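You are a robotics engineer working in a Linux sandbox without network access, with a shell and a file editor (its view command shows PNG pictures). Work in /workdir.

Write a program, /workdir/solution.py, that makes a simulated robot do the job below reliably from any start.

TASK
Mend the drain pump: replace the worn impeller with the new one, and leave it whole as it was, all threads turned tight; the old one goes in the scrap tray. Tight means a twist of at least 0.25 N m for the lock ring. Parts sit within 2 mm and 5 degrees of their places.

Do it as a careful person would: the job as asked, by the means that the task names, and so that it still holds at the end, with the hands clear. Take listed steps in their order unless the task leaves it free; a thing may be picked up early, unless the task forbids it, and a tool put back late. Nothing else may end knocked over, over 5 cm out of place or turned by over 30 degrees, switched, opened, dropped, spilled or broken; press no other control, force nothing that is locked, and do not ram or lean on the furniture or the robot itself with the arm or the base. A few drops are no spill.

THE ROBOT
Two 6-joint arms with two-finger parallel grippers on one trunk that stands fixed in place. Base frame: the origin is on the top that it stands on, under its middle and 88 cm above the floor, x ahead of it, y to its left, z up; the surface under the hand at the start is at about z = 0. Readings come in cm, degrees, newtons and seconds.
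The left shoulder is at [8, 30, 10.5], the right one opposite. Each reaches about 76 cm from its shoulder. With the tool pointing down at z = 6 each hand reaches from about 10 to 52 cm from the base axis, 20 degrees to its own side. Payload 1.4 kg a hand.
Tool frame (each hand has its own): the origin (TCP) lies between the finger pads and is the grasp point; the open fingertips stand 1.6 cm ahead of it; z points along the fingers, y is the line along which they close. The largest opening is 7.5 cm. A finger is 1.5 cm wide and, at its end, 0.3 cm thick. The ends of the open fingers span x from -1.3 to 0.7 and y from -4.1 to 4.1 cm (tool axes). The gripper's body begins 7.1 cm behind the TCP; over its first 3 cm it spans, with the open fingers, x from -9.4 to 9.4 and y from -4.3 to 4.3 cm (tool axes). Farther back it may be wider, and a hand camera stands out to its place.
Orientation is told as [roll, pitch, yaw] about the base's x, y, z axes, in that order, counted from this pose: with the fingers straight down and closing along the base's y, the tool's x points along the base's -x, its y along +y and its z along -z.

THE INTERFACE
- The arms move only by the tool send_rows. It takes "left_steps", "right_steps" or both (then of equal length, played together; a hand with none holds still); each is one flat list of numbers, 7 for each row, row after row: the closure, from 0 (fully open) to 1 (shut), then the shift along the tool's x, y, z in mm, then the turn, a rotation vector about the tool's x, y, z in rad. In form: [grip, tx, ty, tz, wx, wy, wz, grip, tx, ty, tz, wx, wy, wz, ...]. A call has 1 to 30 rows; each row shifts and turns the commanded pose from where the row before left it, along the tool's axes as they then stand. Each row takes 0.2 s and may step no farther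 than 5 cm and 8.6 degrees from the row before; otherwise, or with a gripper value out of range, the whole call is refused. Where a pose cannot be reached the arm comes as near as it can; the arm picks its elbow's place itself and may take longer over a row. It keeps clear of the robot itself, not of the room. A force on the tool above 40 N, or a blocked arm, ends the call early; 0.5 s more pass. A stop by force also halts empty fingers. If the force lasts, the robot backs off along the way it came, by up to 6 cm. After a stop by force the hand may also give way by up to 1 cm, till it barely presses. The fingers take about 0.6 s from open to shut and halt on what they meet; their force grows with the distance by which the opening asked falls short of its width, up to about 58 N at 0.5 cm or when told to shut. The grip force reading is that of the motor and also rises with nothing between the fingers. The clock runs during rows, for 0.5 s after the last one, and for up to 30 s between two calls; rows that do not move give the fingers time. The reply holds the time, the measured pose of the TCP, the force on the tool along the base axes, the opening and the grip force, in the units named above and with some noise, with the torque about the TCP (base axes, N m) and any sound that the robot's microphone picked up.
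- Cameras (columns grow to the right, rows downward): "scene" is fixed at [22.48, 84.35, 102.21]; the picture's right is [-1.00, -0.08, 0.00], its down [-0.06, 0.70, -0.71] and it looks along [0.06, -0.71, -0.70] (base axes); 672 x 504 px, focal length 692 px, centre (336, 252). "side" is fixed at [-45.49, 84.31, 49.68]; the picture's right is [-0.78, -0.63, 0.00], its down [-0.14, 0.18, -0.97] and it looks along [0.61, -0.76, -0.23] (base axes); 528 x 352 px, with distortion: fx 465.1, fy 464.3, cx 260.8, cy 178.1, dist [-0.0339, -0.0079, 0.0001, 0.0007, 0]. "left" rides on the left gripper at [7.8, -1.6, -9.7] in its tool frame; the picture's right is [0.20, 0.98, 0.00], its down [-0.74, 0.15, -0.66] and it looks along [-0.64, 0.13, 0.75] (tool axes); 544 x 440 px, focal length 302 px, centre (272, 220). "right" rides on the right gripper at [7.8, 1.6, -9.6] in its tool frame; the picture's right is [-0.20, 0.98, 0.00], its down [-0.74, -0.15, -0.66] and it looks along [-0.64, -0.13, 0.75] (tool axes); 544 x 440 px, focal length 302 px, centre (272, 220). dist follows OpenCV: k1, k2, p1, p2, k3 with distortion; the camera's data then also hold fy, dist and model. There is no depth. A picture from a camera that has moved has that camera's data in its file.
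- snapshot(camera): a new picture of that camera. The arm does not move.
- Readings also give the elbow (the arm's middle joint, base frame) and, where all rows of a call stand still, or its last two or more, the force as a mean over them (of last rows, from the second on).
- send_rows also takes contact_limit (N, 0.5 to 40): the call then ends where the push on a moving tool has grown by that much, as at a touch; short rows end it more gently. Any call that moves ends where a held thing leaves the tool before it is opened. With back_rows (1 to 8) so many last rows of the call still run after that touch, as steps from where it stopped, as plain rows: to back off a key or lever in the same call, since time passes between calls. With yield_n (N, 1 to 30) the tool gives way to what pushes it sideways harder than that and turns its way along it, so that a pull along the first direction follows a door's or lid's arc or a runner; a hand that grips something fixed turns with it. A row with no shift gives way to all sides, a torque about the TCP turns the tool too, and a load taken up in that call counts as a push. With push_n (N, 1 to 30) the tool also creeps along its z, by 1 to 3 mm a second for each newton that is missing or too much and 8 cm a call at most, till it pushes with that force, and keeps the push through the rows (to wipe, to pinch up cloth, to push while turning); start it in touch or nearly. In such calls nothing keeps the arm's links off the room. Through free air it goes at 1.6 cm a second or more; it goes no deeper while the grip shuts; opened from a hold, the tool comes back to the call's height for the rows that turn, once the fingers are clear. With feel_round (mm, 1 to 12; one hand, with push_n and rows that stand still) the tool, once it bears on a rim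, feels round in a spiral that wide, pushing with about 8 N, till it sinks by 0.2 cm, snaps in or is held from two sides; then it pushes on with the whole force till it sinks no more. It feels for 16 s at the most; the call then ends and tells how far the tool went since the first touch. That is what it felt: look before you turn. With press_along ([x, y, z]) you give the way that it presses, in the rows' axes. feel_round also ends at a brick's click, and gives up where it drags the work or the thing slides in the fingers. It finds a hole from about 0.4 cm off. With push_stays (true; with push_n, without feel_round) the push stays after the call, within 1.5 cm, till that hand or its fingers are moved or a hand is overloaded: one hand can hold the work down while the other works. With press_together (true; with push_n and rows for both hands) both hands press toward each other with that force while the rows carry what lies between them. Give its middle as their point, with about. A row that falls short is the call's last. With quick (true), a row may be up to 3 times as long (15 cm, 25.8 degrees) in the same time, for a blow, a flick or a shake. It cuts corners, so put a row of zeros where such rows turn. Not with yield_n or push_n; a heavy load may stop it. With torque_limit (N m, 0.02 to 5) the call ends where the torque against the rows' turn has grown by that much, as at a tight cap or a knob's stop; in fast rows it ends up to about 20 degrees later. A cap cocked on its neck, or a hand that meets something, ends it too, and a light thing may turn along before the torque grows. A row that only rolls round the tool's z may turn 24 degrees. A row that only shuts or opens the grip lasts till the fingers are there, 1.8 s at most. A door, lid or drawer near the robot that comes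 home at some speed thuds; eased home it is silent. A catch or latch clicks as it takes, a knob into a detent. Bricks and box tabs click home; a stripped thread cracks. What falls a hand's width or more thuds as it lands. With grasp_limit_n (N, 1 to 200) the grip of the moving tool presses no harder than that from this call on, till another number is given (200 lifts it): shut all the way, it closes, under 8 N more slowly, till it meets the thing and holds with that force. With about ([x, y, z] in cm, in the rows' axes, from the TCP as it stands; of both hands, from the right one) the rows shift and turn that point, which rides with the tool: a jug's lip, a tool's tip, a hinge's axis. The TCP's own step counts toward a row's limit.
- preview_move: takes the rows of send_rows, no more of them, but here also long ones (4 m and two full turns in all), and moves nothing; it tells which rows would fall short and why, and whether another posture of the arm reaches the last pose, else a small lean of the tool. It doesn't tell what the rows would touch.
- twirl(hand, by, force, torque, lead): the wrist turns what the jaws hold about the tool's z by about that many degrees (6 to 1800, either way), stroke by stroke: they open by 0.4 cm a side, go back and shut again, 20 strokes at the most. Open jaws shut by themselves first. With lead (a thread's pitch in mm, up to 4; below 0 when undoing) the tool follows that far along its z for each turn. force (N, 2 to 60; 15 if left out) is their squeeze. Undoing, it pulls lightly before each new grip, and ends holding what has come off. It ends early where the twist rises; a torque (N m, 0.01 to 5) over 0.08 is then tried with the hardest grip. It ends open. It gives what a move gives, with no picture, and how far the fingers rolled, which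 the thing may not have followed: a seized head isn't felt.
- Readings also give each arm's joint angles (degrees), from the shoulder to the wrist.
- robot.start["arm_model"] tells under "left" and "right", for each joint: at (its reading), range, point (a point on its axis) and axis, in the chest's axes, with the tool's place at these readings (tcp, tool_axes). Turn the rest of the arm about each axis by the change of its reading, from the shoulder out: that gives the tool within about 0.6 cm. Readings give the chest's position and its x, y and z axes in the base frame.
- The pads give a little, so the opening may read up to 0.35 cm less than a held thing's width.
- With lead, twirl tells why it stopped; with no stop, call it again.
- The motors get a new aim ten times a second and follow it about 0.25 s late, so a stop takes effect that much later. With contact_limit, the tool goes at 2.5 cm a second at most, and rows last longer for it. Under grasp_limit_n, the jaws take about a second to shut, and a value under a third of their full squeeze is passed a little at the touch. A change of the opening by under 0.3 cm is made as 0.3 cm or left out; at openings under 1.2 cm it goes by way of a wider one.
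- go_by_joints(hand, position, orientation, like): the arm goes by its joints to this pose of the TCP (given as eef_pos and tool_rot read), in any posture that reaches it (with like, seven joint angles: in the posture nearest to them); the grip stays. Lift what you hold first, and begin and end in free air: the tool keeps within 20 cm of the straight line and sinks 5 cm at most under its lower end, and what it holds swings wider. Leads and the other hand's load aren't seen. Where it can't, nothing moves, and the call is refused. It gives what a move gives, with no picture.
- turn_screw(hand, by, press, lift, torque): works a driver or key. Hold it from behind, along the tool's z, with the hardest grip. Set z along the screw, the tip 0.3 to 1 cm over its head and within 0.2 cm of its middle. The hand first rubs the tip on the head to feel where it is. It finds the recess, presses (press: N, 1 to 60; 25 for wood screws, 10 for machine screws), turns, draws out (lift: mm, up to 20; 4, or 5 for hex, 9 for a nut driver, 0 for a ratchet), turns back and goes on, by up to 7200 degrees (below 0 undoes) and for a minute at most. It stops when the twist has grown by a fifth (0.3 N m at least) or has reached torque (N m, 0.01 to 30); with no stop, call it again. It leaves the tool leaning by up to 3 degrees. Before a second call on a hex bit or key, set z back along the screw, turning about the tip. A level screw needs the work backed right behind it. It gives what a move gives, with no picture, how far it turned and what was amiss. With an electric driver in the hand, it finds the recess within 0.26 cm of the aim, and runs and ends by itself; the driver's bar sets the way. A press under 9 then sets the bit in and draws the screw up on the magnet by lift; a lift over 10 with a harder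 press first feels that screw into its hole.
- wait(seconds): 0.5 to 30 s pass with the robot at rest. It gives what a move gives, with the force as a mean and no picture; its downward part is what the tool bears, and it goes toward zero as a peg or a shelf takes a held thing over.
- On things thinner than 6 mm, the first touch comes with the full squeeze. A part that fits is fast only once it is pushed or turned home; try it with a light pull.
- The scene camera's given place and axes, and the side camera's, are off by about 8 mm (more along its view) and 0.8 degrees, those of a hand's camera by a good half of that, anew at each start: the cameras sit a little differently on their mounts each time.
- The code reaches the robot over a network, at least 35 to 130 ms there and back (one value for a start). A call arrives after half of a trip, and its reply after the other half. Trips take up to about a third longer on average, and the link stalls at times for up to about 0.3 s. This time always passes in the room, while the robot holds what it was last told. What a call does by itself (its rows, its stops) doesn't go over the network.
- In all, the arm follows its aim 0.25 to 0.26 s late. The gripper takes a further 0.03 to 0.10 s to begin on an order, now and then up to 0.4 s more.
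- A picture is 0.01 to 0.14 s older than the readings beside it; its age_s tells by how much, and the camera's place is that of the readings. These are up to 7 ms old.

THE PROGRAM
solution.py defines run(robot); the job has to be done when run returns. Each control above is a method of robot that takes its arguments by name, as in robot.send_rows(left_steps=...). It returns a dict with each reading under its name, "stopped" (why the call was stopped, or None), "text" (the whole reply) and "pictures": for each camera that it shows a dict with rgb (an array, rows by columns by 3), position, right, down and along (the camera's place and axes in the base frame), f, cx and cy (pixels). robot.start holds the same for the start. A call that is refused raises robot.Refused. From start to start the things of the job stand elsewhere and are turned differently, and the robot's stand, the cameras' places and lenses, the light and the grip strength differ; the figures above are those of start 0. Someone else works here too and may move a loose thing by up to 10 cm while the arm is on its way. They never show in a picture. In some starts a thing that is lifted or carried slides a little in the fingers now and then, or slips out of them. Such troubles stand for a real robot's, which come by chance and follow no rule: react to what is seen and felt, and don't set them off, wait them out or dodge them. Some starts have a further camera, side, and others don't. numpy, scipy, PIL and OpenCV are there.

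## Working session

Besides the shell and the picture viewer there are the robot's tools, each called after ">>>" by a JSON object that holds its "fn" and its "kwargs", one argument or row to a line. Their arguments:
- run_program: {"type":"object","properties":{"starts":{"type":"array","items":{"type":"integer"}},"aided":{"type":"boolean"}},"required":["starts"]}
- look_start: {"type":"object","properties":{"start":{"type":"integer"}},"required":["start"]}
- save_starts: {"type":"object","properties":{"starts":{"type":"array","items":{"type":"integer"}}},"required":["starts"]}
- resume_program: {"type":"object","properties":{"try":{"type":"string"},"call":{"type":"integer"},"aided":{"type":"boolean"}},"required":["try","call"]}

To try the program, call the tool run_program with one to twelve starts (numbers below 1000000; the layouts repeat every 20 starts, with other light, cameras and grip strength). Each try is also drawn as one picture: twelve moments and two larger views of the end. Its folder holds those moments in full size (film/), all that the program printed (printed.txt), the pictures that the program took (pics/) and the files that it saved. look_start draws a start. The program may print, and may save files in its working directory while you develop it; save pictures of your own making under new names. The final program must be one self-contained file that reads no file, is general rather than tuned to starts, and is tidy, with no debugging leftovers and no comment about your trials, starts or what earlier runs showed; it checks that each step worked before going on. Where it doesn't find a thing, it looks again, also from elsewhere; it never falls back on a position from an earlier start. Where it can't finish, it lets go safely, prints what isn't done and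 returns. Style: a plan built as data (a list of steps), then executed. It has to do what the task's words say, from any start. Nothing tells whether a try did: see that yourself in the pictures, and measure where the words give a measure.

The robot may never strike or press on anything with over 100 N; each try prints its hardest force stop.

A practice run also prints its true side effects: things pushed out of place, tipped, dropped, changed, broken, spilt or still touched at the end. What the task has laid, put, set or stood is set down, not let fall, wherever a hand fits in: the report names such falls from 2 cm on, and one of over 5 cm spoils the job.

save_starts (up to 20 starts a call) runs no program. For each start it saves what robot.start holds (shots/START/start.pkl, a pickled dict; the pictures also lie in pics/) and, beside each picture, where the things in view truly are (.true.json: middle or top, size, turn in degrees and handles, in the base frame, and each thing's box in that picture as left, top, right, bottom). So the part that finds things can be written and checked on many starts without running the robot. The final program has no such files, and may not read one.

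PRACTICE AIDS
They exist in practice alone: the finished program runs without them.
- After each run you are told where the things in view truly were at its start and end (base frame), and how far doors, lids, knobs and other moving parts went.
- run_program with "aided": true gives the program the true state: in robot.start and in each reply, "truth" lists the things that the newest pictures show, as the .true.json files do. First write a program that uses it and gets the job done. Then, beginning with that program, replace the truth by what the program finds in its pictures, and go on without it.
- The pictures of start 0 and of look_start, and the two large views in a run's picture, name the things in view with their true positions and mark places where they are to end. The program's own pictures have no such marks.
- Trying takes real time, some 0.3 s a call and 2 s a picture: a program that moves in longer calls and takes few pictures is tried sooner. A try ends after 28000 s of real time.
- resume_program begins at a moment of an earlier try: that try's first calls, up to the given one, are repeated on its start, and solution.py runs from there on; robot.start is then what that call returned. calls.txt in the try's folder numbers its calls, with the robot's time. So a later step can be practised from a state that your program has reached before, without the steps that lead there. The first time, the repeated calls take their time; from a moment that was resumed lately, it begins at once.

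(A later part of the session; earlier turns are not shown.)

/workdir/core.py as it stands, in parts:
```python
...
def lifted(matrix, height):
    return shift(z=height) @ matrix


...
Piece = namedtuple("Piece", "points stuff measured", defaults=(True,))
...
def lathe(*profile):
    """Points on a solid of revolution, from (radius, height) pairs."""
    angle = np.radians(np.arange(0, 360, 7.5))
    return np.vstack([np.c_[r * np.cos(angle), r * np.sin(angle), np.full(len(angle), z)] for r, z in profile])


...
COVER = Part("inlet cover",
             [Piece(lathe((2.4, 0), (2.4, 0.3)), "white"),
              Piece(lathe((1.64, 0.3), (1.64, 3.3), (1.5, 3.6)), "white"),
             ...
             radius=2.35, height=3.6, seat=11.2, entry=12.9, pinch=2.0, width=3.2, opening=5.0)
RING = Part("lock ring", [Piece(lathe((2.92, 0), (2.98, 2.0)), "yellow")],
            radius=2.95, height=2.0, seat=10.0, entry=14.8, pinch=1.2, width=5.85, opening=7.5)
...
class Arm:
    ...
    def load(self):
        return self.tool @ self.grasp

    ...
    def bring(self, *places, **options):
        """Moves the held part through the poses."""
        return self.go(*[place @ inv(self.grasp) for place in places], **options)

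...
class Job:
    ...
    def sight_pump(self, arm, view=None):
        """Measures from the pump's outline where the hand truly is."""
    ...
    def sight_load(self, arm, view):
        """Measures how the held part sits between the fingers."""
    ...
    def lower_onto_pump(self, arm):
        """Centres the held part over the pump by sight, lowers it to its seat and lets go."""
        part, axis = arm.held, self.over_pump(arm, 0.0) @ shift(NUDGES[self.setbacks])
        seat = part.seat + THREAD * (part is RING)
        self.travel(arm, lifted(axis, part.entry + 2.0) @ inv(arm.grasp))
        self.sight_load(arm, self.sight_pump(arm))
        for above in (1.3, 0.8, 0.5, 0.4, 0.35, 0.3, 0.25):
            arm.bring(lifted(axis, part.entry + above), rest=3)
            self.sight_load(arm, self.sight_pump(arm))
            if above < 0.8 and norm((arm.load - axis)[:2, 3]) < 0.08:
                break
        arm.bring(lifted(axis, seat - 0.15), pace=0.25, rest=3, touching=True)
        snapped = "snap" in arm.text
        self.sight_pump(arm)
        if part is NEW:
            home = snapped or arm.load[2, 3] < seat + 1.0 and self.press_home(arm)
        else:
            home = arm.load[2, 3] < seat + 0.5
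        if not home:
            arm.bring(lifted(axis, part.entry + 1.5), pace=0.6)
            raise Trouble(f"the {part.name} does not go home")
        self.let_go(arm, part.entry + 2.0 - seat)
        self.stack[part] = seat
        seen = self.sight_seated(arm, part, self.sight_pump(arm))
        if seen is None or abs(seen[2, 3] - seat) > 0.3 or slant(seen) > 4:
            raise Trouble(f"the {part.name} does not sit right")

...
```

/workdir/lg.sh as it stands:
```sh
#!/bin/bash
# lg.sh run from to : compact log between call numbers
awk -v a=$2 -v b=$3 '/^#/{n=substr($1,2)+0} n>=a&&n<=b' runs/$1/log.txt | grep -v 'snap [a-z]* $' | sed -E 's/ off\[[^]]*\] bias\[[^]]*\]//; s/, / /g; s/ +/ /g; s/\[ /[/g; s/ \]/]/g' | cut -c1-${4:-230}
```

```bash
cd /workdir && python - <<'EOF'
s=open('core.py').read()
def rep(a,b,n=1):
    global s
    assert s.count(a)==n,(a,s.count(a))
    s=s.replace(a,b)
rep("Piece(lathe((2.4, 0), (2.4, 0.3)), \"white\")","Piece(lathe((2.35, 0), (2.35, 0.3)), \"white\")")
rep("lathe((2.92, 0), (2.98, 2.0))","lathe((2.88, 0), (2.95, 2.0))")
rep('''            arm.bring(lifted(axis, part.entry + above), rest=3)
            self.sight_load(arm, self.sight_pump(arm))
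            if above < 0.8 and norm((arm.load - axis)[:2, 3]) < 0.08:
                break
        arm.bring(lifted(axis, seat - 0.15), pace=0.25, rest=3, touching=True)
''','''            arm.bring(lifted(axis, min(part.entry + above, arm.load[2, 3] - 0.05)), rest=3)
            view = self.sight_pump(arm)
            if arm.load[2, 3] < part.entry - 0.1:
                break
            self.sight_load(arm, view)
            if above < 0.8 and norm((arm.load - axis)[:2, 3]) < 0.08:
                break
        arm.bring(lifted(axis, arm.load[2, 3] - 0.3), lifted(axis, seat - 0.15), pace=0.25, rest=3, touching=True)
''')
open('core.py','w').write(s)
EOF
echo '{}' > devcfg.json; awk 'length>120' core.py; python -c "import core"
```

```text
(no output)
```

>>> {"fn": "run_program", "kwargs": {
  "starts": [20060,21061,22062,23063,24064,25065,26066,27067,28068,30070,31071,32069],
  "aided": true
}}

```text
start 20060: the program ran to its end; ended at 547 s after 351 calls; force stops 0; side effects: none; picture: runs/037_start20060/film.png
truly, at the start (base frame, cm): coin trap middle [32.0, -10.0, 11.6], turned -90.0 degrees; inlet cover middle [32.0, -10.0, 13.0], turned -90.0 degrees; new impeller middle [31.5, 12.6, 2.7], turned -76.0 degrees; lock ring middle [32.0, -10.0, 11.0], turned -90.0 degrees; scrap top [39.0, -30.0, 1.3], turned -90.0 degrees; scrap tray middle [39.0, -30.0, 2.0], turned -90.0 degrees; wringer crank middle [34.5, 42.0, 14.5], turned to 0.0 degrees (shut 0.0, open 360.0); wringer top roller middle [33.0, 42.0, 19.9], turned to -0.0 degrees (shut 0.0, open 360.0); scrubbing brush middle [55.0, -40.0, 2.0], turned -165.0 degrees; drain pump middle [32.0, -10.0, 5.9], turned -90.0 degrees; pump board middle [33.0, -10.0,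 1.0], turned -90.0 degrees; crank washer crank middle [25.0, -46.0, 21.9], turned to -0.0 degrees (shut 0.0, open 360.0); pump leaflet middle [60.0, -10.9, 14.3], turned -91.0 degrees; soap bar middle [58.0, -54.0, 1.7], turned -110.0 degrees; crank washer middle [25.0, -67.2, 12.0], turned 90.0 degrees
truly, at the end (base frame, cm): inlet cover middle [32.0, -10.0, 13.0], turned -96.0 degrees; new impeller middle [32.0, -10.0, 10.3], turned -130.0 degrees; lock ring middle [32.0, -10.0, 11.0], turned -48.0 degrees; worn impeller middle [39.0, -30.4, 3.1], turned -125.0 degrees; scrap top [39.0, -30.0, 1.3], turned -90.0 degrees; crank washer crank middle [25.0, -46.0, 21.9], turned to -0.0 degrees (shut 0.0, open 360.0); wringer top roller middle [33.0, 42.0, 19.9], turned to -0.0 degrees (shut 0.0, open 360.0); wringer crank middle [34.5, 42.0, 14.5], turned to 0.0 degrees (shut 0.0, open 360.0); scrap tray middle [39.0, -30.0, 2.0], turned -90.0 degrees; drain pump middle [32.0, -10.0, 5.9], turned -91.0 degrees; pump board middle [33.0, -10.0, 1.0], turned -90.0 degrees; scrubbing brush middle [55.0, -40.0, 2.0], turned -165.0 degrees; crank washer middle [25.0, -67.2, 12.0], turned 90.0 degrees; pump leaflet middle [60.0, -10.9, 14.3], turned -91.0 degrees; soap bar middle [58.0, -54.0, 1.7], turned -110.0 degrees
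truly, parts that move: wringer crank turns from 0 (shut) to 360 (open) degrees: 0 at the start, 0 to 0 on the way, 0 at the end; wringer top roller turns from 0 (shut) to 360 (open) degrees: -0 at the start, -0 to -0 on the way, -0 at the end; crank washer crank turns from 0 (shut) to 360 (open) degrees: -0 at the start, -0 to -0 on the way, -0 at the end
done 351 798s

start 21061: the program ran to its end; ended at 583 s after 377 calls; force stops 0; side effects: none; picture: runs/037_start21061/film.png
truly, at the start (base frame, cm): coin trap middle [32.0, -10.0, 11.6], turned -90.0 degrees; inlet cover middle [32.0, -10.0, 13.0], turned -90.0 degrees; new impeller middle [34.3, 9.6, 2.7], turned -76.0 degrees; lock ring middle [32.0, -10.0, 11.0], turned -90.0 degrees; scrap top [39.0, -30.0, 1.3], turned -90.0 degrees; scrap tray middle [39.0, -30.0, 2.0], turned -90.0 degrees; wringer crank middle [34.5, 42.0, 14.5], turned to 0.0 degrees (shut 0.0, open 360.0); wringer top roller middle [33.0, 42.0, 19.9], turned to -0.0 degrees (shut 0.0, open 360.0); scrubbing brush middle [55.0, -40.0, 2.0], turned -165.0 degrees; drain pump middle [32.0, -10.0, 5.9], turned -90.0 degrees; pump board middle [33.0, -10.0, 1.0], turned -90.0 degrees; crank washer crank middle [25.0, -46.0, 21.9], turned to -0.0 degrees (shut 0.0, open 360.0); pump leaflet middle [57.0, -10.0, 14.3], turned -90.0 degrees; soap bar middle [58.0, -54.0, 1.7], turned -110.0 degrees; crank washer middle [25.0, -67.2, 12.0], turned 90.0 degrees; crank washer paddle middle [25.0, -68.0, 5.2], turned to -0.0 degrees (shut 0.0, open 360.0)
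truly, at the end (base frame, cm): coin trap middle [32.0, -9.9, 11.6], turned -14.0 degrees; inlet cover middle [32.0, -9.9, 13.0], turned -112.0 degrees; new impeller middle [32.0, -10.0, 10.3], turned -129.0 degrees; lock ring middle [32.0, -10.0, 11.0], turned -83.0 degrees; worn impeller middle [39.0, -30.0, 3.1], turned -125.0 degrees; scrap top [39.0, -30.0, 1.3], turned -90.0 degrees; crank washer crank middle [25.0, -46.0, 21.9], turned to -0.0 degrees (shut 0.0, open 360.0); wringer top roller middle [33.0, 42.0, 19.9], turned to -0.0 degrees (shut 0.0, open 360.0); wringer crank middle [34.5, 42.0, 14.5], turned to 0.0 degrees (shut 0.0, open 360.0); scrap tray middle [39.0, -30.0, 2.0], turned -90.0 degrees; drain pump middle [32.0, -10.0, 5.9], turned -91.0 degrees; pump board middle [33.0, -10.0, 1.0], turned -90.0 degrees; scrubbing brush middle [55.0, -40.0, 2.0], turned -165.0 degrees; pump leaflet middle [57.0, -10.0, 14.3], turned -90.0 degrees; crank washer middle [25.0, -67.2, 12.0], turned 90.0 degrees; crank washer paddle middle [25.0, -68.0, 5.2], turned to -0.0 degrees (shut 0.0, open 360.0)
truly, parts that move: wringer crank turns from 0 (shut) to 360 (open) degrees: 0 at the start, 0 to 0 on the way, 0 at the end; wringer top roller turns from 0 (shut) to 360 (open) degrees: -0 at the start, -0 to -0 on the way, -0 at the end; crank washer crank turns from 0 (shut) to 360 (open) degrees: -0 at the start, -0 to -0 on the way, -0 at the end; crank washer paddle turns from 0 (shut) to 360 (open) degrees: -0 at the start, -0 to -0 on the way, -0 at the end
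206   the coin trap is not where it was
done 377 870s

start 22062: the program ran to its end; ended at 560 s after 375 calls; force stops 1, the hardest at 67 N; side effects: none; picture: runs/037_start22062/film.png
truly, at the start (base frame, cm): coin trap middle [32.0, -5.0, 11.6], turned -90.0 degrees; inlet cover middle [32.0, -5.0, 13.0], turned -90.0 degrees; new impeller middle [33.3, 7.9, 2.7], turned -94.0 degrees; lock ring middle [32.0, -5.0, 11.0], turned -90.0 degrees; scrap top [39.0, -25.0, 1.3], turned -90.0 degrees; scrap tray middle [39.0, -25.0, 2.0], turned -90.0 degrees; wringer crank middle [34.5, 47.0, 14.5], turned to 0.0 degrees (shut 0.0, open 360.0); scrubbing brush middle [55.0, -35.0, 2.0], turned -165.0 degrees; wringer top roller middle [33.0, 47.0, 19.9], turned to -0.0 degrees (shut 0.0, open 360.0); crank washer crank middle [25.0, -41.0, 21.9], turned to -0.0 degrees (shut 0.0, open 360.0); drain pump middle [32.0, -5.0, 5.9], turned -90.0 degrees; pump board middle [33.0, -5.0, 1.0], turned -90.0 degrees; soap bar middle [58.0, -49.0, 1.7], turned -110.0 degrees; pump leaflet middle [57.0, -5.0, 14.3], turned -90.0 degrees; crank washer middle [25.0, -62.2, 12.0], turned 90.0 degrees
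truly, at the end (base frame, cm): coin trap middle [32.1, -4.9, 11.6], turned -62.0 degrees; inlet cover middle [22.5, -16.5, 2.7], turned -36.0 degrees; new impeller middle [32.0, -5.0, 10.3], turned -111.0 degrees; lock ring middle [27.4, -22.5, 1.9], turned -80.0 degrees; worn impeller middle [39.1, -25.3, 3.1], turned -126.0 degrees; scrap top [39.0, -25.0, 1.3], turned -90.0 degrees; drain pump middle [32.0, -5.0, 5.9], turned -90.0 degrees; pump board middle [33.0, -5.0, 1.0], turned -90.0 degrees; wringer top roller middle [33.0, 47.0, 19.9], turned to -0.0 degrees (shut 0.0, open 360.0); wringer crank middle [34.5, 47.0, 14.5], turned to 0.0 degrees (shut 0.0, open 360.0); scrap tray middle [39.0, -25.0, 2.0], turned -90.0 degrees; crank washer crank middle [25.0, -41.0, 21.9], turned to -0.0 degrees (shut 0.0, open 360.0); pump leaflet middle [57.0, -5.0, 14.3], turned -90.0 degrees; scrubbing brush middle [55.0, -35.0, 2.0], turned -165.0 degrees; crank washer middle [25.0, -62.2, 12.0], turned 90.0 degrees
truly, parts that move: wringer crank turns from 0 (shut) to 360 (open) degrees: 0 at the start, 0 to 0 on the way, 0 at the end; wringer top roller turns from 0 (shut) to 360 (open) degrees: -0 at the start, -0 to -0 on the way, -0 at the end; crank washer crank turns from 0 (shut) to 360 (open) degrees: -0 at the start, -0 to -0 on the way, -0 at the end
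121   the inlet cover does not stand where it was put
195   the new impeller is not where it was
227   the new impeller does not go home
236   the new impeller does not go home
274   the hand does not get to the coin trap
309   the inlet cover is not where it was
321   the inlet cover is not where it was
345   the inlet cover was not found
363   the inlet cover is not where it was
375   the inlet cover is not where it was
FAILED 375 Trouble('too many setbacks')

start 23063: the program ran to its end; ended at 629 s after 396 calls; force stops 0; side effects: none; picture: runs/037_start23063/film.png
truly, at the start (base frame, cm): coin trap middle [32.0, -5.0, 11.6], turned -90.0 degrees; inlet cover middle [32.0, -5.0, 13.0], turned -90.0 degrees; new impeller middle [30.3, 11.4, 2.7], turned -39.0 degrees; lock ring middle [32.0, -5.0, 11.0], turned -90.0 degrees; scrap top [39.0, -25.0, 1.3], turned -90.0 degrees; scrap tray middle [39.0, -25.0, 2.0], turned -90.0 degrees; wringer crank middle [34.5, 47.0, 14.5], turned to 0.0 degrees (shut 0.0, open 360.0); scrubbing brush middle [55.0, -35.0, 2.0], turned -165.0 degrees; wringer top roller middle [33.0, 47.0, 19.9], turned to -0.0 degrees (shut 0.0, open 360.0); crank washer crank middle [25.0, -41.0, 21.9], turned to -0.0 degrees (shut 0.0, open 360.0); drain pump middle [32.0, -5.0, 5.9], turned -90.0 degrees; pump board middle [33.0, -5.0, 1.0], turned -90.0 degrees; soap bar middle [58.0, -49.0, 1.7], turned -110.0 degrees; pump leaflet middle [57.0, -5.0, 14.3], turned -90.0 degrees; crank washer middle [25.0, -62.2, 12.0], turned 90.0 degrees; crank washer paddle middle [25.0, -63.0, 5.2], turned to -0.0 degrees (shut 0.0, open 360.0)
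truly, at the end (base frame, cm): coin trap middle [32.0, -4.9, 11.6], turned -92.0 degrees; inlet cover middle [32.0, -4.9, 13.0], turned -90.0 degrees; new impeller middle [32.0, -5.0, 10.3], turned -55.0 degrees; lock ring middle [32.0, -5.0, 11.0], turned -64.0 degrees; worn impeller middle [39.1, -25.3, 3.1], turned -127.0 degrees; scrap top [39.0, -25.0, 1.3], turned -90.0 degrees; crank washer crank middle [25.0, -41.0, 21.9], turned to -0.0 degrees (shut 0.0, open 360.0); wringer top roller middle [33.0, 47.0, 19.9], turned to -0.0 degrees (shut 0.0, open 360.0); wringer crank middle [34.5, 47.0, 14.5], turned to 0.0 degrees (shut 0.0, open 360.0); scrap tray middle [39.0, -25.0, 2.0], turned -90.0 degrees; drain pump middle [32.0, -5.0, 5.9], turned -91.0 degrees; pump board middle [33.0, -5.0, 1.0], turned -90.0 degrees; scrubbing brush middle [55.0, -35.0, 2.0], turned -165.0 degrees; pump leaflet middle [57.0, -5.0, 14.3], turned -90.0 degrees; crank washer middle [25.0, -62.2, 12.0], turned 90.0 degrees; crank washer paddle middle [25.0, -63.0, 5.2], turned to -0.0 degrees (shut 0.0, open 360.0)
truly, parts that move: wringer crank turns from 0 (shut) to 360 (open) degrees: 0 at the start, 0 to 0 on the way, 0 at the end; wringer top roller turns from 0 (shut) to 360 (open) degrees: -0 at the start, -0 to -0 on the way, -0 at the end; crank washer crank turns from 0 (shut) to 360 (open) degrees: -0 at the start, -0 to -0 on the way, -0 at the end; crank washer paddle turns from 0 (shut) to 360 (open) degrees: -0 at the start, -0 to -0 on the way, -0 at the end
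done 396 1035s

start 24064: the program ran to its end; ended at 587 s after 382 calls; force stops 0; side effects: none; picture: runs/037_start24064/film.png
truly, at the start (base frame, cm): coin trap middle [32.0, -5.0, 11.6], turned -90.0 degrees; inlet cover middle [32.0, -5.0, 13.0], turned -90.0 degrees; new impeller middle [28.7, 8.4, 2.7], turned -109.0 degrees; lock ring middle [32.0, -5.0, 11.0], turned -90.0 degrees; scrap top [39.0, -25.0, 1.3], turned -90.0 degrees; scrap tray middle [39.0, -25.0, 2.0], turned -90.0 degrees; wringer crank middle [34.5, 47.0, 14.5], turned to 0.0 degrees (shut 0.0, open 360.0); scrubbing brush middle [55.0, -35.0, 2.0], turned -165.0 degrees; wringer top roller middle [33.0, 47.0, 19.9], turned to -0.0 degrees (shut 0.0, open 360.0); crank washer crank middle [25.0, -41.0, 21.9], turned to -0.0 degrees (shut 0.0, open 360.0); drain pump middle [32.0, -5.0, 5.9], turned -90.0 degrees; pump board middle [33.0, -5.0, 1.0], turned -90.0 degrees; soap bar middle [58.0, -49.0, 1.7], turned -110.0 degrees; pump leaflet middle [60.2, -6.9, 14.3], turned -90.0 degrees; crank washer middle [25.0, -62.2, 12.0], turned 90.0 degrees; crank washer paddle middle [25.0, -63.0, 5.2], turned to -0.0 degrees (shut 0.0, open 360.0)
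truly, at the end (base frame, cm): coin trap middle [31.9, -4.9, 11.6], turned -94.0 degrees; inlet cover middle [31.9, -4.9, 13.0], turned -92.0 degrees; new impeller middle [32.0, -5.0, 10.3], turned -120.0 degrees; lock ring middle [32.0, -5.0, 11.0], turned -49.0 degrees; worn impeller middle [39.0, -25.1, 3.1], turned -125.0 degrees; scrap top [39.0, -25.0, 1.3], turned -90.0 degrees; crank washer crank middle [25.0, -41.0, 21.9], turned to -0.0 degrees (shut 0.0, open 360.0); wringer top roller middle [33.0, 47.0, 19.9], turned to -0.0 degrees (shut 0.0, open 360.0); wringer crank middle [34.5, 47.0, 14.5], turned to 0.0 degrees (shut 0.0, open 360.0); scrap tray middle [39.0, -25.0, 2.0], turned -90.0 degrees; drain pump middle [32.0, -5.0, 5.9], turned -91.0 degrees; pump board middle [33.0, -5.0, 1.0], turned -90.0 degrees; scrubbing brush middle [55.0, -35.0, 2.0], turned -165.0 degrees; pump leaflet middle [60.2, -6.9, 14.3], turned -90.0 degrees; crank washer middle [25.0, -62.2, 12.0], turned 90.0 degrees; soap bar middle [58.0, -49.0, 1.7], turned -110.0 degrees
truly, parts that move: wringer crank turns from 0 (shut) to 360 (open) degrees: 0 at the start, 0 to 0 on the way, 0 at the end; wringer top roller turns from 0 (shut) to 360 (open) degrees: -0 at the start, -0 to -0 on the way, -0 at the end; crank washer crank turns from 0 (shut) to 360 (open) degrees: -0 at the start, -0 to -0 on the way, -0 at the end; crank washer paddle turns from 0 (shut) to 360 (open) degrees: -0 at the start, -0 to -0 on the way, -0 at the end
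done 382 891s

start 25065: the program ran to its end; ended at 545 s after 369 calls; force stops 0; side effects: none; picture: runs/037_start25065/film.png
truly, at the start (base frame, cm): inlet cover middle [32.0, -5.0, 13.0], turned -90.0 degrees; new impeller middle [30.3, 15.9, 2.7], turned -171.0 degrees; lock ring middle [32.0, -5.0, 11.0], turned -90.0 degrees; scrap top [39.0, -25.0, 1.3], turned -90.0 degrees; scrap tray middle [39.0, -25.0, 2.0], turned -90.0 degrees; wringer crank middle [34.5, 47.0, 14.5], turned to 0.0 degrees (shut 0.0, open 360.0); scrubbing brush middle [55.0, -35.0, 2.0], turned -165.0 degrees; wringer top roller middle [33.0, 47.0, 19.9], turned to -0.0 degrees (shut 0.0, open 360.0); crank washer crank middle [25.0, -41.0, 21.9], turned to -0.0 degrees (shut 0.0, open 360.0); drain pump middle [32.0, -5.0, 5.9], turned -90.0 degrees; pump board middle [33.0, -5.0, 1.0], turned -90.0 degrees; pump leaflet middle [58.5, -7.4, 14.3], turned -88.0 degrees; soap bar middle [58.0, -49.0, 1.7], turned -110.0 degrees; crank washer middle [25.0, -62.2, 12.0], turned 90.0 degrees
truly, at the end (base frame, cm): coin trap middle [32.0, -4.9, 11.6], turned -92.0 degrees; inlet cover middle [32.0, -4.9, 13.0], turned -64.0 degrees; new impeller middle [32.0, -4.9, 10.3], turned 135.0 degrees; lock ring middle [32.0, -4.9, 11.0], turned -78.0 degrees; worn impeller middle [39.1, -24.9, 3.1], turned -123.0 degrees; scrap top [39.0, -25.0, 1.3], turned -90.0 degrees; crank washer crank middle [25.0, -41.0, 21.9], turned to -0.0 degrees (shut 0.0, open 360.0); wringer top roller middle [33.0, 47.0, 19.9], turned to -0.0 degrees (shut 0.0, open 360.0); wringer crank middle [34.5, 47.0, 14.5], turned to 0.0 degrees (shut 0.0, open 360.0); scrap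 tray middle [39.0, -25.0, 2.0], turned -90.0 degrees; drain pump middle [32.0, -4.9, 5.9], turned -91.0 degrees; pump board middle [33.0, -5.0, 1.0], turned -90.0 degrees; scrubbing brush middle [55.0, -35.0, 2.0], turned -165.0 degrees; pump leaflet middle [58.5, -7.4, 14.3], turned -88.0 degrees; crank washer middle [25.0, -62.2, 12.0], turned 90.0 degrees
truly, parts that move: wringer crank turns from 0 (shut) to 360 (open) degrees: 0 at the start, 0 to 0 on the way, 0 at the end; wringer top roller turns from 0 (shut) to 360 (open) degrees: -0 at the start, -0 to -0 on the way, -0 at the end; crank washer crank turns from 0 (shut) to 360 (open) degrees: -0 at the start, -0 to -0 on the way, -0 at the end
done 369 798s

start 26066: the program ran to its end; ended at 549 s after 357 calls; force stops 0; side effects: none; picture: runs/037_start26066/film.png
truly, at the start (base frame, cm): coin trap middle [32.0, -10.0, 11.6], turned -90.0 degrees; inlet cover middle [32.0, -10.0, 13.0], turned -90.0 degrees; new impeller middle [30.4, 4.6, 2.7], turned 30.0 degrees; lock ring middle [32.0, -10.0, 11.0], turned -90.0 degrees; scrap top [39.0, -30.0, 1.3], turned -90.0 degrees; scrap tray middle [39.0, -30.0, 2.0], turned -90.0 degrees; wringer crank middle [34.5, 42.0, 14.5], turned to 0.0 degrees (shut 0.0, open 360.0); wringer top roller middle [33.0, 42.0, 19.9], turned to -0.0 degrees (shut 0.0, open 360.0); scrubbing brush middle [55.0, -40.0, 2.0], turned -165.0 degrees; drain pump middle [32.0, -10.0, 5.9], turned -90.0 degrees; pump leaflet middle [57.7, -13.0, 14.3], turned -90.0 degrees; pump board middle [33.0, -10.0, 1.0], turned -90.0 degrees; crank washer crank middle [25.0, -46.0, 21.9], turned to -0.0 degrees (shut 0.0, open 360.0); soap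 bar middle [58.0, -54.0, 1.7], turned -110.0 degrees; crank washer middle [25.0, -67.2, 12.0], turned 90.0 degrees; crank washer paddle middle [25.0, -68.0, 5.2], turned to -0.0 degrees (shut 0.0, open 360.0)
truly, at the end (base frame, cm): coin trap middle [32.0, -9.9, 11.6], turned -99.0 degrees; inlet cover middle [32.0, -9.9, 13.0], turned -69.0 degrees; new impeller middle [31.9, -10.0, 10.3], turned 18.0 degrees; lock ring middle [31.9, -10.0, 11.0], turned -53.0 degrees; worn impeller middle [38.9, -30.3, 3.1], turned -126.0 degrees; scrap top [39.0, -30.0, 1.3], turned -90.0 degrees; crank washer crank middle [25.0, -46.0, 21.9], turned to -0.0 degrees (shut 0.0, open 360.0); wringer top roller middle [33.0, 42.0, 19.9], turned to -0.0 degrees (shut 0.0, open 360.0); wringer crank middle [34.5, 42.0, 14.5], turned to 0.0 degrees (shut 0.0, open 360.0); scrap tray middle [39.0, -30.0, 2.0], turned -90.0 degrees; drain pump middle [31.9, -10.0, 5.9], turned -90.0 degrees; pump board middle [33.0, -10.0, 1.0], turned -90.0 degrees; scrubbing brush middle [55.0, -40.0, 2.0], turned -165.0 degrees; pump leaflet middle [57.7, -13.0, 14.3], turned -90.0 degrees; crank washer middle [25.0, -67.2, 12.0], turned 90.0 degrees; crank washer paddle middle [25.0, -68.0, 5.2], turned to -0.0 degrees (shut 0.0, open 360.0)
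truly, parts that move: wringer crank turns from 0 (shut) to 360 (open) degrees: 0 at the start, 0 to 0 on the way, 0 at the end; wringer top roller turns from 0 (shut) to 360 (open) degrees: -0 at the start, -0 to -0 on the way, -0 at the end; crank washer crank turns from 0 (shut) to 360 (open) degrees: -0 at the start, -0 to -0 on the way, -0 at the end; crank washer paddle turns from 0 (shut) to 360 (open) degrees: -0 at the start, -0 to -0 on the way, -0 at the end
done 357 816s

start 27067: the program ran to its end; ended at 465 s after 348 calls; force stops 0; side effects: none; picture: runs/037_start27067/film.png
truly, at the start (base frame, cm): coin trap middle [32.0, -5.0, 11.6], turned -90.0 degrees; inlet cover middle [32.0, -5.0, 13.0], turned -90.0 degrees; new impeller middle [33.0, 18.1, 2.7], turned 30.0 degrees; lock ring middle [32.0, -5.0, 11.0], turned -90.0 degrees; scrap top [39.0, -25.0, 1.3], turned -90.0 degrees; scrap tray middle [39.0, -25.0, 2.0], turned -90.0 degrees; wringer crank middle [34.5, 47.0, 14.5], turned to 0.0 degrees (shut 0.0, open 360.0); scrubbing brush middle [55.0, -35.0, 2.0], turned -165.0 degrees; wringer top roller middle [33.0, 47.0, 19.9], turned to -0.0 degrees (shut 0.0, open 360.0); crank washer crank middle [25.0, -41.0, 21.9], turned to -0.0 degrees (shut 0.0, open 360.0); drain pump middle [32.0, -5.0, 5.9], turned -90.0 degrees; pump leaflet middle [56.9, -7.0, 14.3], turned -90.0 degrees; pump board middle [33.0, -5.0, 1.0], turned -90.0 degrees; soap bar middle [58.0, -49.0, 1.7], turned -110.0 degrees; crank washer middle [25.0, -62.2, 12.0], turned 90.0 degrees
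truly, at the end (base frame, cm): coin trap middle [16.7, -9.4, 1.3], turned -176.0 degrees; inlet cover middle [16.6, -9.4, 2.7], turned -99.0 degrees; new impeller middle [32.0, -5.0, 10.3], turned -29.0 degrees; lock ring middle [16.7, -9.4, 1.5], turned -119.0 degrees; worn impeller middle [39.2, -25.2, 3.1], turned -125.0 degrees; scrap top [39.0, -25.0, 1.3], turned -90.0 degrees; drain pump middle [32.0, -5.0, 5.9], turned -90.0 degrees; pump board middle [33.0, -5.0, 1.0], turned -90.0 degrees; wringer top roller middle [33.0, 47.0, 19.9], turned to -0.0 degrees (shut 0.0, open 360.0); wringer crank middle [34.5, 47.0, 14.5], turned to 0.0 degrees (shut 0.0, open 360.0); scrap tray middle [39.0, -25.0, 2.0], turned -90.0 degrees; pump leaflet middle [56.9, -7.0, 14.3], turned -90.0 degrees; crank washer crank middle [25.0, -41.0, 21.9], turned to -0.0 degrees (shut 0.0, open 360.0); scrubbing brush middle [55.0, -35.0, 2.0], turned -165.0 degrees
truly, parts that move: wringer crank turns from 0 (shut) to 360 (open) degrees: 0 at the start, 0 to 0 on the way, 0 at the end; wringer top roller turns from 0 (shut) to 360 (open) degrees: -0 at the start, -0 to -0 on the way, -0 at the end; crank washer crank turns from 0 (shut) to 360 (open) degrees: -0 at the start, -0 to -0 on the way, -0 at the end
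304   the lock ring does not sit right
315   the fingers missed the lock ring
326   the fingers missed the lock ring
337   the fingers missed the lock ring
348   the fingers missed the lock ring
FAILED 348 Trouble('too many setbacks')

start 28068: the program ran to its end; ended at 549 s after 352 calls; force stops 0; side effects: none; picture: runs/037_start28068/film.png
truly, at the start (base frame, cm): coin trap middle [27.0, -5.0, 11.6], turned -90.0 degrees; inlet cover middle [27.0, -5.0, 13.0], turned -90.0 degrees; new impeller middle [29.1, 16.5, 2.7], turned -153.0 degrees; lock ring middle [27.0, -5.0, 11.0], turned -90.0 degrees; scrap top [34.0, -25.0, 1.3], turned -90.0 degrees; scrap tray middle [34.0, -25.0, 2.0], turned -90.0 degrees; scrubbing brush middle [50.0, -35.0, 2.0], turned -165.0 degrees; wringer crank middle [29.5, 47.0, 14.5], turned to 0.0 degrees (shut 0.0, open 360.0); wringer top roller middle [28.0, 47.0, 19.9], turned to -0.0 degrees (shut 0.0, open 360.0); crank washer crank middle [20.0, -41.0, 21.9], turned to -0.0 degrees (shut 0.0, open 360.0); island cupboard drawer middle [41.2, 27.0, -14.3], slid to 0.0 (shut 0.0, open 42.0); soap bar middle [53.0, -49.0, 1.7], turned -110.0 degrees; pump leaflet middle [52.7, -6.0, 14.3], turned -89.0 degrees; drain pump middle [27.0, -5.0, 5.9], turned -90.0 degrees; pump board middle [28.0, -5.0, 1.0], turned -90.0 degrees; crank washer middle [20.0, -62.2, 12.0], turned 90.0 degrees
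truly, at the end (base frame, cm): coin trap middle [27.0, -5.0, 11.6], turned 149.0 degrees; inlet cover middle [27.0, -5.0, 13.0], turned -92.0 degrees; new impeller middle [27.0, -5.0, 10.3], turned 146.0 degrees; lock ring middle [27.0, -5.0, 11.0], turned -58.0 degrees; worn impeller middle [33.9, -25.3, 3.1], turned -131.0 degrees; scrap top [34.0, -25.0, 1.3], turned -90.0 degrees; crank washer crank middle [20.0, -41.0, 21.9], turned to -0.0 degrees (shut 0.0, open 360.0); wringer top roller middle [28.0, 47.0, 19.9], turned to -0.0 degrees (shut 0.0, open 360.0); wringer crank middle [29.5, 47.0, 14.5], turned to 0.0 degrees (shut 0.0, open 360.0); scrap tray middle [34.0, -25.0, 2.0], turned -90.0 degrees; drain pump middle [27.0, -5.0, 5.9], turned -91.0 degrees; pump board middle [28.0, -5.0, 1.0], turned -90.0 degrees; scrubbing brush middle [50.0, -35.0, 2.0], turned -165.0 degrees; pump leaflet middle [52.7, -6.0, 14.3], turned -89.0 degrees; island cupboard drawer middle [41.2, 27.0, -14.3], slid to 0.0 (shut 0.0, open 42.0); crank washer middle [20.0, -62.2, 12.0], turned 90.0 degrees
truly, parts that move: wringer crank turns from 0 (shut) to 360 (open) degrees: 0 at the start, 0 to 0 on the way, 0 at the end; wringer top roller turns from 0 (shut) to 360 (open) degrees: -0 at the start, -0 to -0 on the way, -0 at the end; crank washer crank turns from 0 (shut) to 360 (open) degrees: -0 at the start, -0 to -0 on the way, -0 at the end; island cupboard drawer slides from 0 (shut) to 420 (open) mm: 0 at the start, 0 to 0 on the way, 0 at the end; crank washer paddle turns from 0 (shut) to 360 (open) degrees: -0 at the start, -0 to -0 on the way, -0 at the end
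done 352 799s

start 30070: the program ran to its end; ended at 645 s after 419 calls; force stops 0; side effects: none; picture: runs/037_start30070/film.png
truly, at the start (base frame, cm): coin trap middle [32.0, -5.0, 11.6], turned -90.0 degrees; inlet cover middle [32.0, -5.0, 13.0], turned -90.0 degrees; new impeller middle [28.5, 7.7, 2.7], turned 100.0 degrees; lock ring middle [32.0, -5.0, 11.0], turned -90.0 degrees; scrap top [39.0, -25.0, 1.3], turned -90.0 degrees; scrap tray middle [39.0, -25.0, 2.0], turned -90.0 degrees; wringer crank middle [34.5, 47.0, 14.5], turned to 0.0 degrees (shut 0.0, open 360.0); scrubbing brush middle [55.0, -35.0, 2.0], turned -165.0 degrees; wringer top roller middle [33.0, 47.0, 19.9], turned to -0.0 degrees (shut 0.0, open 360.0); crank washer crank middle [25.0, -41.0, 21.9], turned to -0.0 degrees (shut 0.0, open 360.0); drain pump middle [32.0, -5.0, 5.9], turned -90.0 degrees; pump board middle [33.0, -5.0, 1.0], turned -90.0 degrees; soap bar middle [58.0, -49.0, 1.7], turned -110.0 degrees; pump leaflet middle [59.5, -6.1, 14.3], turned -91.0 degrees; crank washer middle [25.0, -62.2, 12.0], turned 90.0 degrees
truly, at the end (base frame, cm): coin trap middle [32.0, -4.9, 11.6], turned -92.0 degrees; inlet cover middle [32.0, -5.0, 13.0], turned -93.0 degrees; new impeller middle [32.0, -4.9, 10.3], turned 145.0 degrees; lock ring middle [32.0, -4.9, 11.0], turned -39.0 degrees; worn impeller middle [39.0, -24.9, 3.1], turned -124.0 degrees; scrap top [39.0, -25.0, 1.3], turned -90.0 degrees; crank washer crank middle [25.0, -41.0, 21.9], turned to -0.0 degrees (shut 0.0, open 360.0); wringer top roller middle [33.0, 47.0, 19.9], turned to -0.0 degrees (shut 0.0, open 360.0); wringer crank middle [34.5, 47.0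, 14.5], turned to 0.0 degrees (shut 0.0, open 360.0); scrap tray middle [39.0, -25.0, 2.0], turned -90.0 degrees; drain pump middle [32.0, -4.9, 5.9], turned -91.0 degrees; pump board middle [33.0, -5.0, 1.0], turned -90.0 degrees; scrubbing brush middle [55.0, -35.0, 2.0], turned -165.0 degrees; crank washer middle [25.0, -62.2, 12.0], turned 90.0 degrees; pump leaflet middle [59.5, -6.1, 14.3], turned -91.0 degrees; soap bar middle [58.0, -49.0, 1.7], turned -110.0 degrees
truly, parts that move: wringer crank turns from 0 (shut) to 360 (open) degrees: 0 at the start, 0 to 0 on the way, 0 at the end; wringer top roller turns from 0 (shut) to 360 (open) degrees: -0 at the start, -0 to -0 on the way, -0 at the end; crank washer crank turns from 0 (shut) to 360 (open) degrees: -0 at the start, -0 to -0 on the way, -0 at the end
174   the new impeller is not where it was
180   the new impeller is not where it was
268   the inlet cover does not go home
284   the lock ring is not where it was
done 419 907s

start 31071: the program ran to its end; ended at 553 s after 355 calls; force stops 0; side effects: none; picture: runs/037_start31071/film.png
truly, at the start (base frame, cm): inlet cover middle [27.0, -5.0, 13.0], turned -90.0 degrees; new impeller middle [27.9, 18.8, 2.7], turned -156.0 degrees; lock ring middle [27.0, -5.0, 11.0], turned -90.0 degrees; scrap top [34.0, -25.0, 1.3], turned -90.0 degrees; scrap tray middle [34.0, -25.0, 2.0], turned -90.0 degrees; pump leaflet middle [52.9, -7.8, 14.3], turned -88.0 degrees; scrubbing brush middle [50.0, -35.0, 2.0], turned -165.0 degrees; wringer crank middle [29.5, 47.0, 14.5], turned to 0.0 degrees (shut 0.0, open 360.0); wringer top roller middle [28.0, 47.0, 19.9], turned to -0.0 degrees (shut 0.0, open 360.0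); drain pump middle [27.0, -5.0, 5.9], turned -90.0 degrees; pump board middle [28.0, -5.0, 1.0], turned -90.0 degrees; crank washer crank middle [20.0, -41.0, 21.9], turned to -0.0 degrees (shut 0.0, open 360.0); soap bar middle [53.0, -49.0, 1.7], turned -110.0 degrees; crank washer middle [20.0, -62.2, 12.0], turned 90.0 degrees
truly, at the end (base frame, cm): coin trap middle [27.0, -4.9, 11.6], turned -91.0 degrees; inlet cover middle [27.0, -4.9, 13.0], turned -88.0 degrees; new impeller middle [27.0, -5.0, 10.3], turned 138.0 degrees; lock ring middle [27.0, -5.0, 11.0], turned -55.0 degrees; worn impeller middle [33.9, -25.1, 3.1], turned -130.0 degrees; scrap top [34.0, -25.0, 1.3], turned -90.0 degrees; crank washer crank middle [20.0, -41.0, 21.9], turned to -0.0 degrees (shut 0.0, open 360.0); wringer top roller middle [28.0, 47.0, 19.9], turned to -0.0 degrees (shut 0.0, open 360.0); wringer crank middle [29.5, 47.0, 14.5], turned to 0.0 degrees (shut 0.0, open 360.0); scrap tray middle [34.0, -25.0, 2.0], turned -90.0 degrees; drain pump middle [27.0, -5.0, 5.9], turned -90.0 degrees; pump board middle [28.0, -5.0, 1.0], turned -90.0 degrees; scrubbing brush middle [50.0, -35.0, 2.0], turned -165.0 degrees; pump leaflet middle [52.9, -7.8, 14.3], turned -88.0 degrees; crank washer middle [20.0, -62.2, 12.0], turned 90.0 degrees; soap bar middle [53.0, -49.0, 1.7], turned -110.0 degrees
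truly, parts that move: wringer crank turns from 0 (shut) to 360 (open) degrees: 0 at the start, 0 to 0 on the way, 0 at the end; wringer top roller turns from 0 (shut) to 360 (open) degrees: -0 at the start, -0 to -0 on the way, -0 at the end; crank washer crank turns from 0 (shut) to 360 (open) degrees: -0 at the start, -0 to -0 on the way, -0 at the end
done 355 806s

start 32069: the simulator could not run this start; take another
```

```bash
cd /workdir && grep -n '^==' runs/037_start27067/log.txt | cut -c1-50 | tr '\n' ' '; echo; ./lg.sh 037_start27067 196 250 200 | grep -v -E 'File|\^|snap (left|right)$' | cut -c1-170
```

```text
1:== 0 find the pump 0s [ 0.   -0.15  0.   -0.15   5:== 1 find the scrap tray 4s [ 0.04  0.37 -0.04 - 9:== 2 measure the left hand against the pump 7s [ 15:== 3 find the new impeller 14s [ 0.09  0.13 -0. 19:== 4 undo the lock ring 16s [ 0.09  0.13 -0.12  104:== 5 set the lock ring aside 228s [ 0.01  0.28 141:== 6 set the inlet cover aside 269s [ 0.06 -0. 173:== 7 set the coin trap aside 306s [ 0.04 -0.1  212:== 8 put the worn impeller in the scrap tray 3 249:== 9 fit the new impeller 372s [ 0.14 -0.35 -0 313:== 10 fit the coin trap 427s [ 0.08 -0.23 -0.0 366:== 11 fit the inlet cover 472s [ 0.12 -0.44  0 411:== 12 put the lock ring on 513s [-0.09 -0.5    
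#196 t296 l lower_onto_pump/bring/go n4 p[32.07 -4.86 14.84] F[0.9 -0.3 1.0] T[0.0 -0.01 -0.02] g1.17/27.6 N[32.1 -5.0 12.8]y-29t0 
 sight_pump sup186 sh0.93 tcp[0.02 0.04 14.6]
 sight_load sup54 sh0.82 grasp[0.6 -0.01 3.56] pitch-10.2 at[0.06 -0. 10.99] ax[-0.2 0.1]
#198 t299 l lower_onto_pump/bring/go n15 p[32.07 -4.94 12.49] F[3.0 -4.0 5.3] T[0.05 0.03 -0.04] g1.17/27.5 N[32.1 -5.0 10.4]y-29t0 
 sight_pump sup215 sh0.95 tcp[0.04 -0.01 12.22]
#200 t300 l grip n3 p[32.06 -4.95 12.49] F[2.5 -2.9 3.3] T[0.02 0.02 -0.04] g1.15/50.9 
#201 t302 l lower_onto_pump/press_home/bear_down n4 p[32.09 -4.93 12.34] F[-0.2 1.8 8.4] T[0.06 -0.01 0.01] g1.15/51.1 
#202 t303 l lower_onto_pump/press_home/bear_down n4 p[32.06 -4.97 12.28] F[0.1 1.3 13.7] T[0.03 0.01 -0.02] g1.15/51.1 N[32.1 -5.0 10.3]y-29t0 
#203 t304 l lower_onto_pump/press_home/bear_down n4 p[32.06 -4.89 12.13] F[-1.2 1.1 18.1] T[0.01 0.06 0.02] g1.15/51.4 N[32.0 -5.0 10.3]y-29t0 heard: snap
#204 t306 l lower_onto_pump/press_home/bear_down n4 p[32.02 -4.97 12.3] F[-1.7 2.9 2.4] T[-0.07 -0.01 -0.02] g1.15/50.7 
#205 t307 l lower_onto_pump/let_go/relax n1 p[32.05 -4.96 12.35] F[-2.1 4.4 -1.9] T[-0.06 0.04 0.02] g1.15/51.0 
#206 t308 l grip n3 p[32.13 -4.91 12.38] F[-0.6 0.3 0.1] T[-0.04 0.0 -0.01] g2.35/0.2 
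#207 t310 l lower_onto_pump/let_go/go n5 p[32.21 -5.01 16.3] F[-1.1 -0.3 -2.1] T[-0.05 0.01 -0.03] g2.35/0.0 
 sight_pump sup181 sh0.94 tcp[0.12 -0.16 15.98]
 sight_seated [-0.01 -0.01 8.46] ax[0. 0.] sup24 sh0.96
== 10 fit the coin trap 427s [0.08 -0.23 -0.09 -0.28 -0.19 -0.46 0.27 0.9 1.02 0.84 0.59 0.75]
 best_grasp right swing-30 tilt10
#209 t315 l withdraw/travel/go n20 p[26.11 30.0 20.46] F[1.6 -0.4 2.2] T[0.04 -0.05 0.02] g2.35/0.1 
#210 t320 r pick_up/travel/go n21 p[22.81 8.07 9.62] F[-0.3 0.1 1.5] T[-0.08 0.02 -0.01] g4.18/0.1 
 sight_loose coin trap [23.32 8.03 1.07] ax[0.2 0.7] sup89 sh0.97
#212 t321 r pick_up/close_on/go n6 p[22.55 8.18 6.34] F[0.3 -0.6 0.7] T[-0.03 0.06 0.04] g4.18/0.1 
 sight_loose coin trap [23.33 8.07 1.01] ax[-0.3 -0.1] sup90 sh0.90
#214 t323 r pick_up/close_on/go n4 p[22.58 8.27 5.03] F[2.0 1.9 1.0] T[-0.01 0.05 -0.03] g4.18/0.1 
 sight_loose coin trap [23.35 8.12 1.12] ax[-0.6 -0.6] sup88 sh0.85
#216 t324 r pick_up/close_on/go n3 p[22.41 8.02 4.13] F[0.9 2.1 0.9] T[-0.04 0.06 -0.04] g4.18/0.1 T[23.2 7.4 2.3]y-100t1 
 sight_loose coin trap [23.3 8.14 1.24] ax[-0.9 0.2] sup69 sh0.76
#218 t325 r pick_up/close_on/go n3 p[22.37 8.26 4.35] F[-1.7 -4.4 -0.6] T[0.04 0.02 0.05] g4.18/0.1 T[23.2 7.4 2.2]y-99t0 
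 sight_loose coin trap [23.31 8.17 1.05] ax[-1. -0.6] sup79 sh0.81
#220 t327 r pick_up/close_on/go n3 p[22.48 8.18 4.12] F[1.9 4.2 2.8] T[0.0 0.05 -0.03] g4.18/0.0 T[23.2 7.4 2.2]y-99t1 
 sight_loose coin trap [23.46 8.14 1.15] ax[-1. -0.7] sup69 sh0.75
#222 t327 r pick_up/close_on/relax n1 p[22.48 8.18 4.08] F[-0.1 -1.3 1.5] T[0.01 0.02 0.03] g4.18/0.0 
#223 t329 r grip n3 p[22.41 8.28 4.12] F[-1.3 -0.6 0.3] T[0.02 0.0 -0.02] g2.27/30.2 T[23.1 7.5 2.2]y-99t0 
#224 t330 r pick_up/bring/go n2 p[22.54 8.47 5.25] F[-0.5 -0.7 -1.4] T[0.04 -0.04 0.01] g2.27/29.7 T[23.2 7.7 3.3]y-99t0 
#225 t334 r lower_onto_pump/travel/go n16 p[31.77 -4.61 15.36] F[2.6 3.1 2.3] T[-0.07 0.03 -0.04] g2.27/30.3 T[32.1 -4.9 13.8]y-90t2 
 sight_pump sup176 sh0.95 tcp[0.03 -0. 15.15]
 sight_load sup74 sh0.81 grasp[0.38 -0. 2.78] pitch-9.9 at[0.07 0.05 12.35] ax[0.6 0.4]
#227 t336 r lower_onto_pump/bring/go n4 p[31.7 -4.47 14.8] F[4.1 2.5 2.0] T[-0.03 0.05 0.04] g2.27/29.1 T[32.1 -4.9 13.2]y-91t1 
 sight_pump sup181 sh0.92 tcp[0.05 0.04 14.57]
 sight_load sup74 sh0.81 grasp[0.39 0. 2.77] pitch-10.0 at[0.08 0.09 11.77] ax[0.6 0.2]
#229 t337 r lower_onto_pump/bring/go n4 p[31.65 -4.5 14.45] F[4.5 2.6 1.7] T[0.0 0.08 -0.03] g2.27/30.3 T[32.1 -4.9 12.8]y-91t1 
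 sight_pump sup175 sh0.92 tcp[-0.04 -0.02 14.23]
 sight_load sup74 sh0.81 grasp[0.4 0.01 2.77] pitch-10.1 at[0.01 0.04 11.43] ax[0.3 0.2]
#231 t338 r lower_onto_pump/bring/go n4 p[31.72 -4.51 14.29] F[3.2 2.7 1.9] T[-0.03 0.03 -0.01] g2.27/29.8 T[32.1 -4.9 12.7]y-91t1 
 sight_pump sup163 sh0.89 tcp[0.01 0.01 14.04]
 sight_load sup74 sh0.81 grasp[0.41 0.01 2.76] pitch-10.3 at[0.05 0.07 11.25] ax[0.5 0.2]
#233 t340 r lower_onto_pump/bring/go n4 p[31.64 -4.58 14.04] F[3.5 3.4 1.3] T[0.01 0.06 -0.02] g2.27/29.8 T[32.0 -5.0 12.4]y-90t1 
 sight_pump sup167 sh0.92 tcp[-0.05 -0.06 13.81]
 sight_load sup74 sh0.81 grasp[0.42 0.01 2.76] pitch-10.5 at[-0.01 -0.01 11.02] ax[0.4 0.2]
#235 t342 r lower_onto_pump/bring/go n8 p[31.6 -4.6 13.25] F[2.3 2.5 2.0] T[-0.04 0.04 0.02] g2.27/29.9 T[32.1 -5.1 11.6]y-91t0 
 sight_pump sup170 sh0.90 tcp[-0.04 -0.14 13.02]
#237 t343 r lower_onto_pump/let_go/relax n1 p[31.62 -4.62 13.23] F[1.1 1.9 0.6] T[0.0 -0.01 0.01] g2.27/30.3 T[32.0 -5.1 11.6]y-91t0 
#238 t344 r grip n3 p[31.61 -4.61 13.23] F[1.2 1.5 1.1] T[-0.02 0.0 0.02] g4.18/0.2 
#239 t346 r lower_onto_pump/let_go/go n4 p[31.69 -4.67 15.98] F[-2.8 -2.8 -1.2] T[0.02 -0.06 0.0] g4.18/0.0 
 sight_pump sup222 sh0.87 tcp[0.02 0.02 15.85]
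 sight_seated [-0.04 -0.04 10.34] ax[1. 0.8] sup98 sh0.97
== 11 fit the inlet cover 472s [0.12 -0.44 0.1 -0.24 -0.02 -0.46 0.29 1.14 1.11 0.91 0.63 0.68]
 best_grasp right swing60 tilt10
#241 t350 r pick_up/travel/go n20 p[21.88 -16.0 8.46] F[-0.4 0.4 1.6] T[-0.05 0.02 -0.03] g4.98/0.1 
 sight_loose inlet cover [22.64 -15.9 0.77] ax[0.5 -0.8] sup115 sh0.86
#243 t352 r pick_up/close_on/go n5 p[22.01 -16.18 5.54] F[-0.7 0.7 2.2] T[-0.05 0.03 -0.06] g4.98/0.1 
 sight_loose inlet cover [22.65 -15.69 0.72] ax[0.6 -1.1] sup95 sh0.64
#245 t354 r pick_up/close_on/go n4 p[22.02 -15.97 4.26] F[-0.3 0.5 1.7] T[-0.11 0.04 -0.03] g4.98/0.0 
 sight_loose inlet cover [22.62 -15.94 0.83] ax[1. 1.3] sup102 sh0.63
#247 t355 r pick_up/close_on/go n3 p[21.94 -16.14 3.76] F[-2.8 -2.8 -0.8] T[0.0 0.04 0.03] g4.98/0.0 
 sight_loose inlet cover [22.64 -15.89 0.9] ax[0.5 1.5] sup105 sh0.64
#249 t356 r pick_up/close_on/go n3 p[22.01 -16.04 3.92] F[-0.7 -1.5 -0.8] T[0.0 0.03 0.07] g4.98/0.0 
 sight_loose inlet cover [22.65 -15.89 0.93] ax[0.7 1.5] sup104 sh0.63
```

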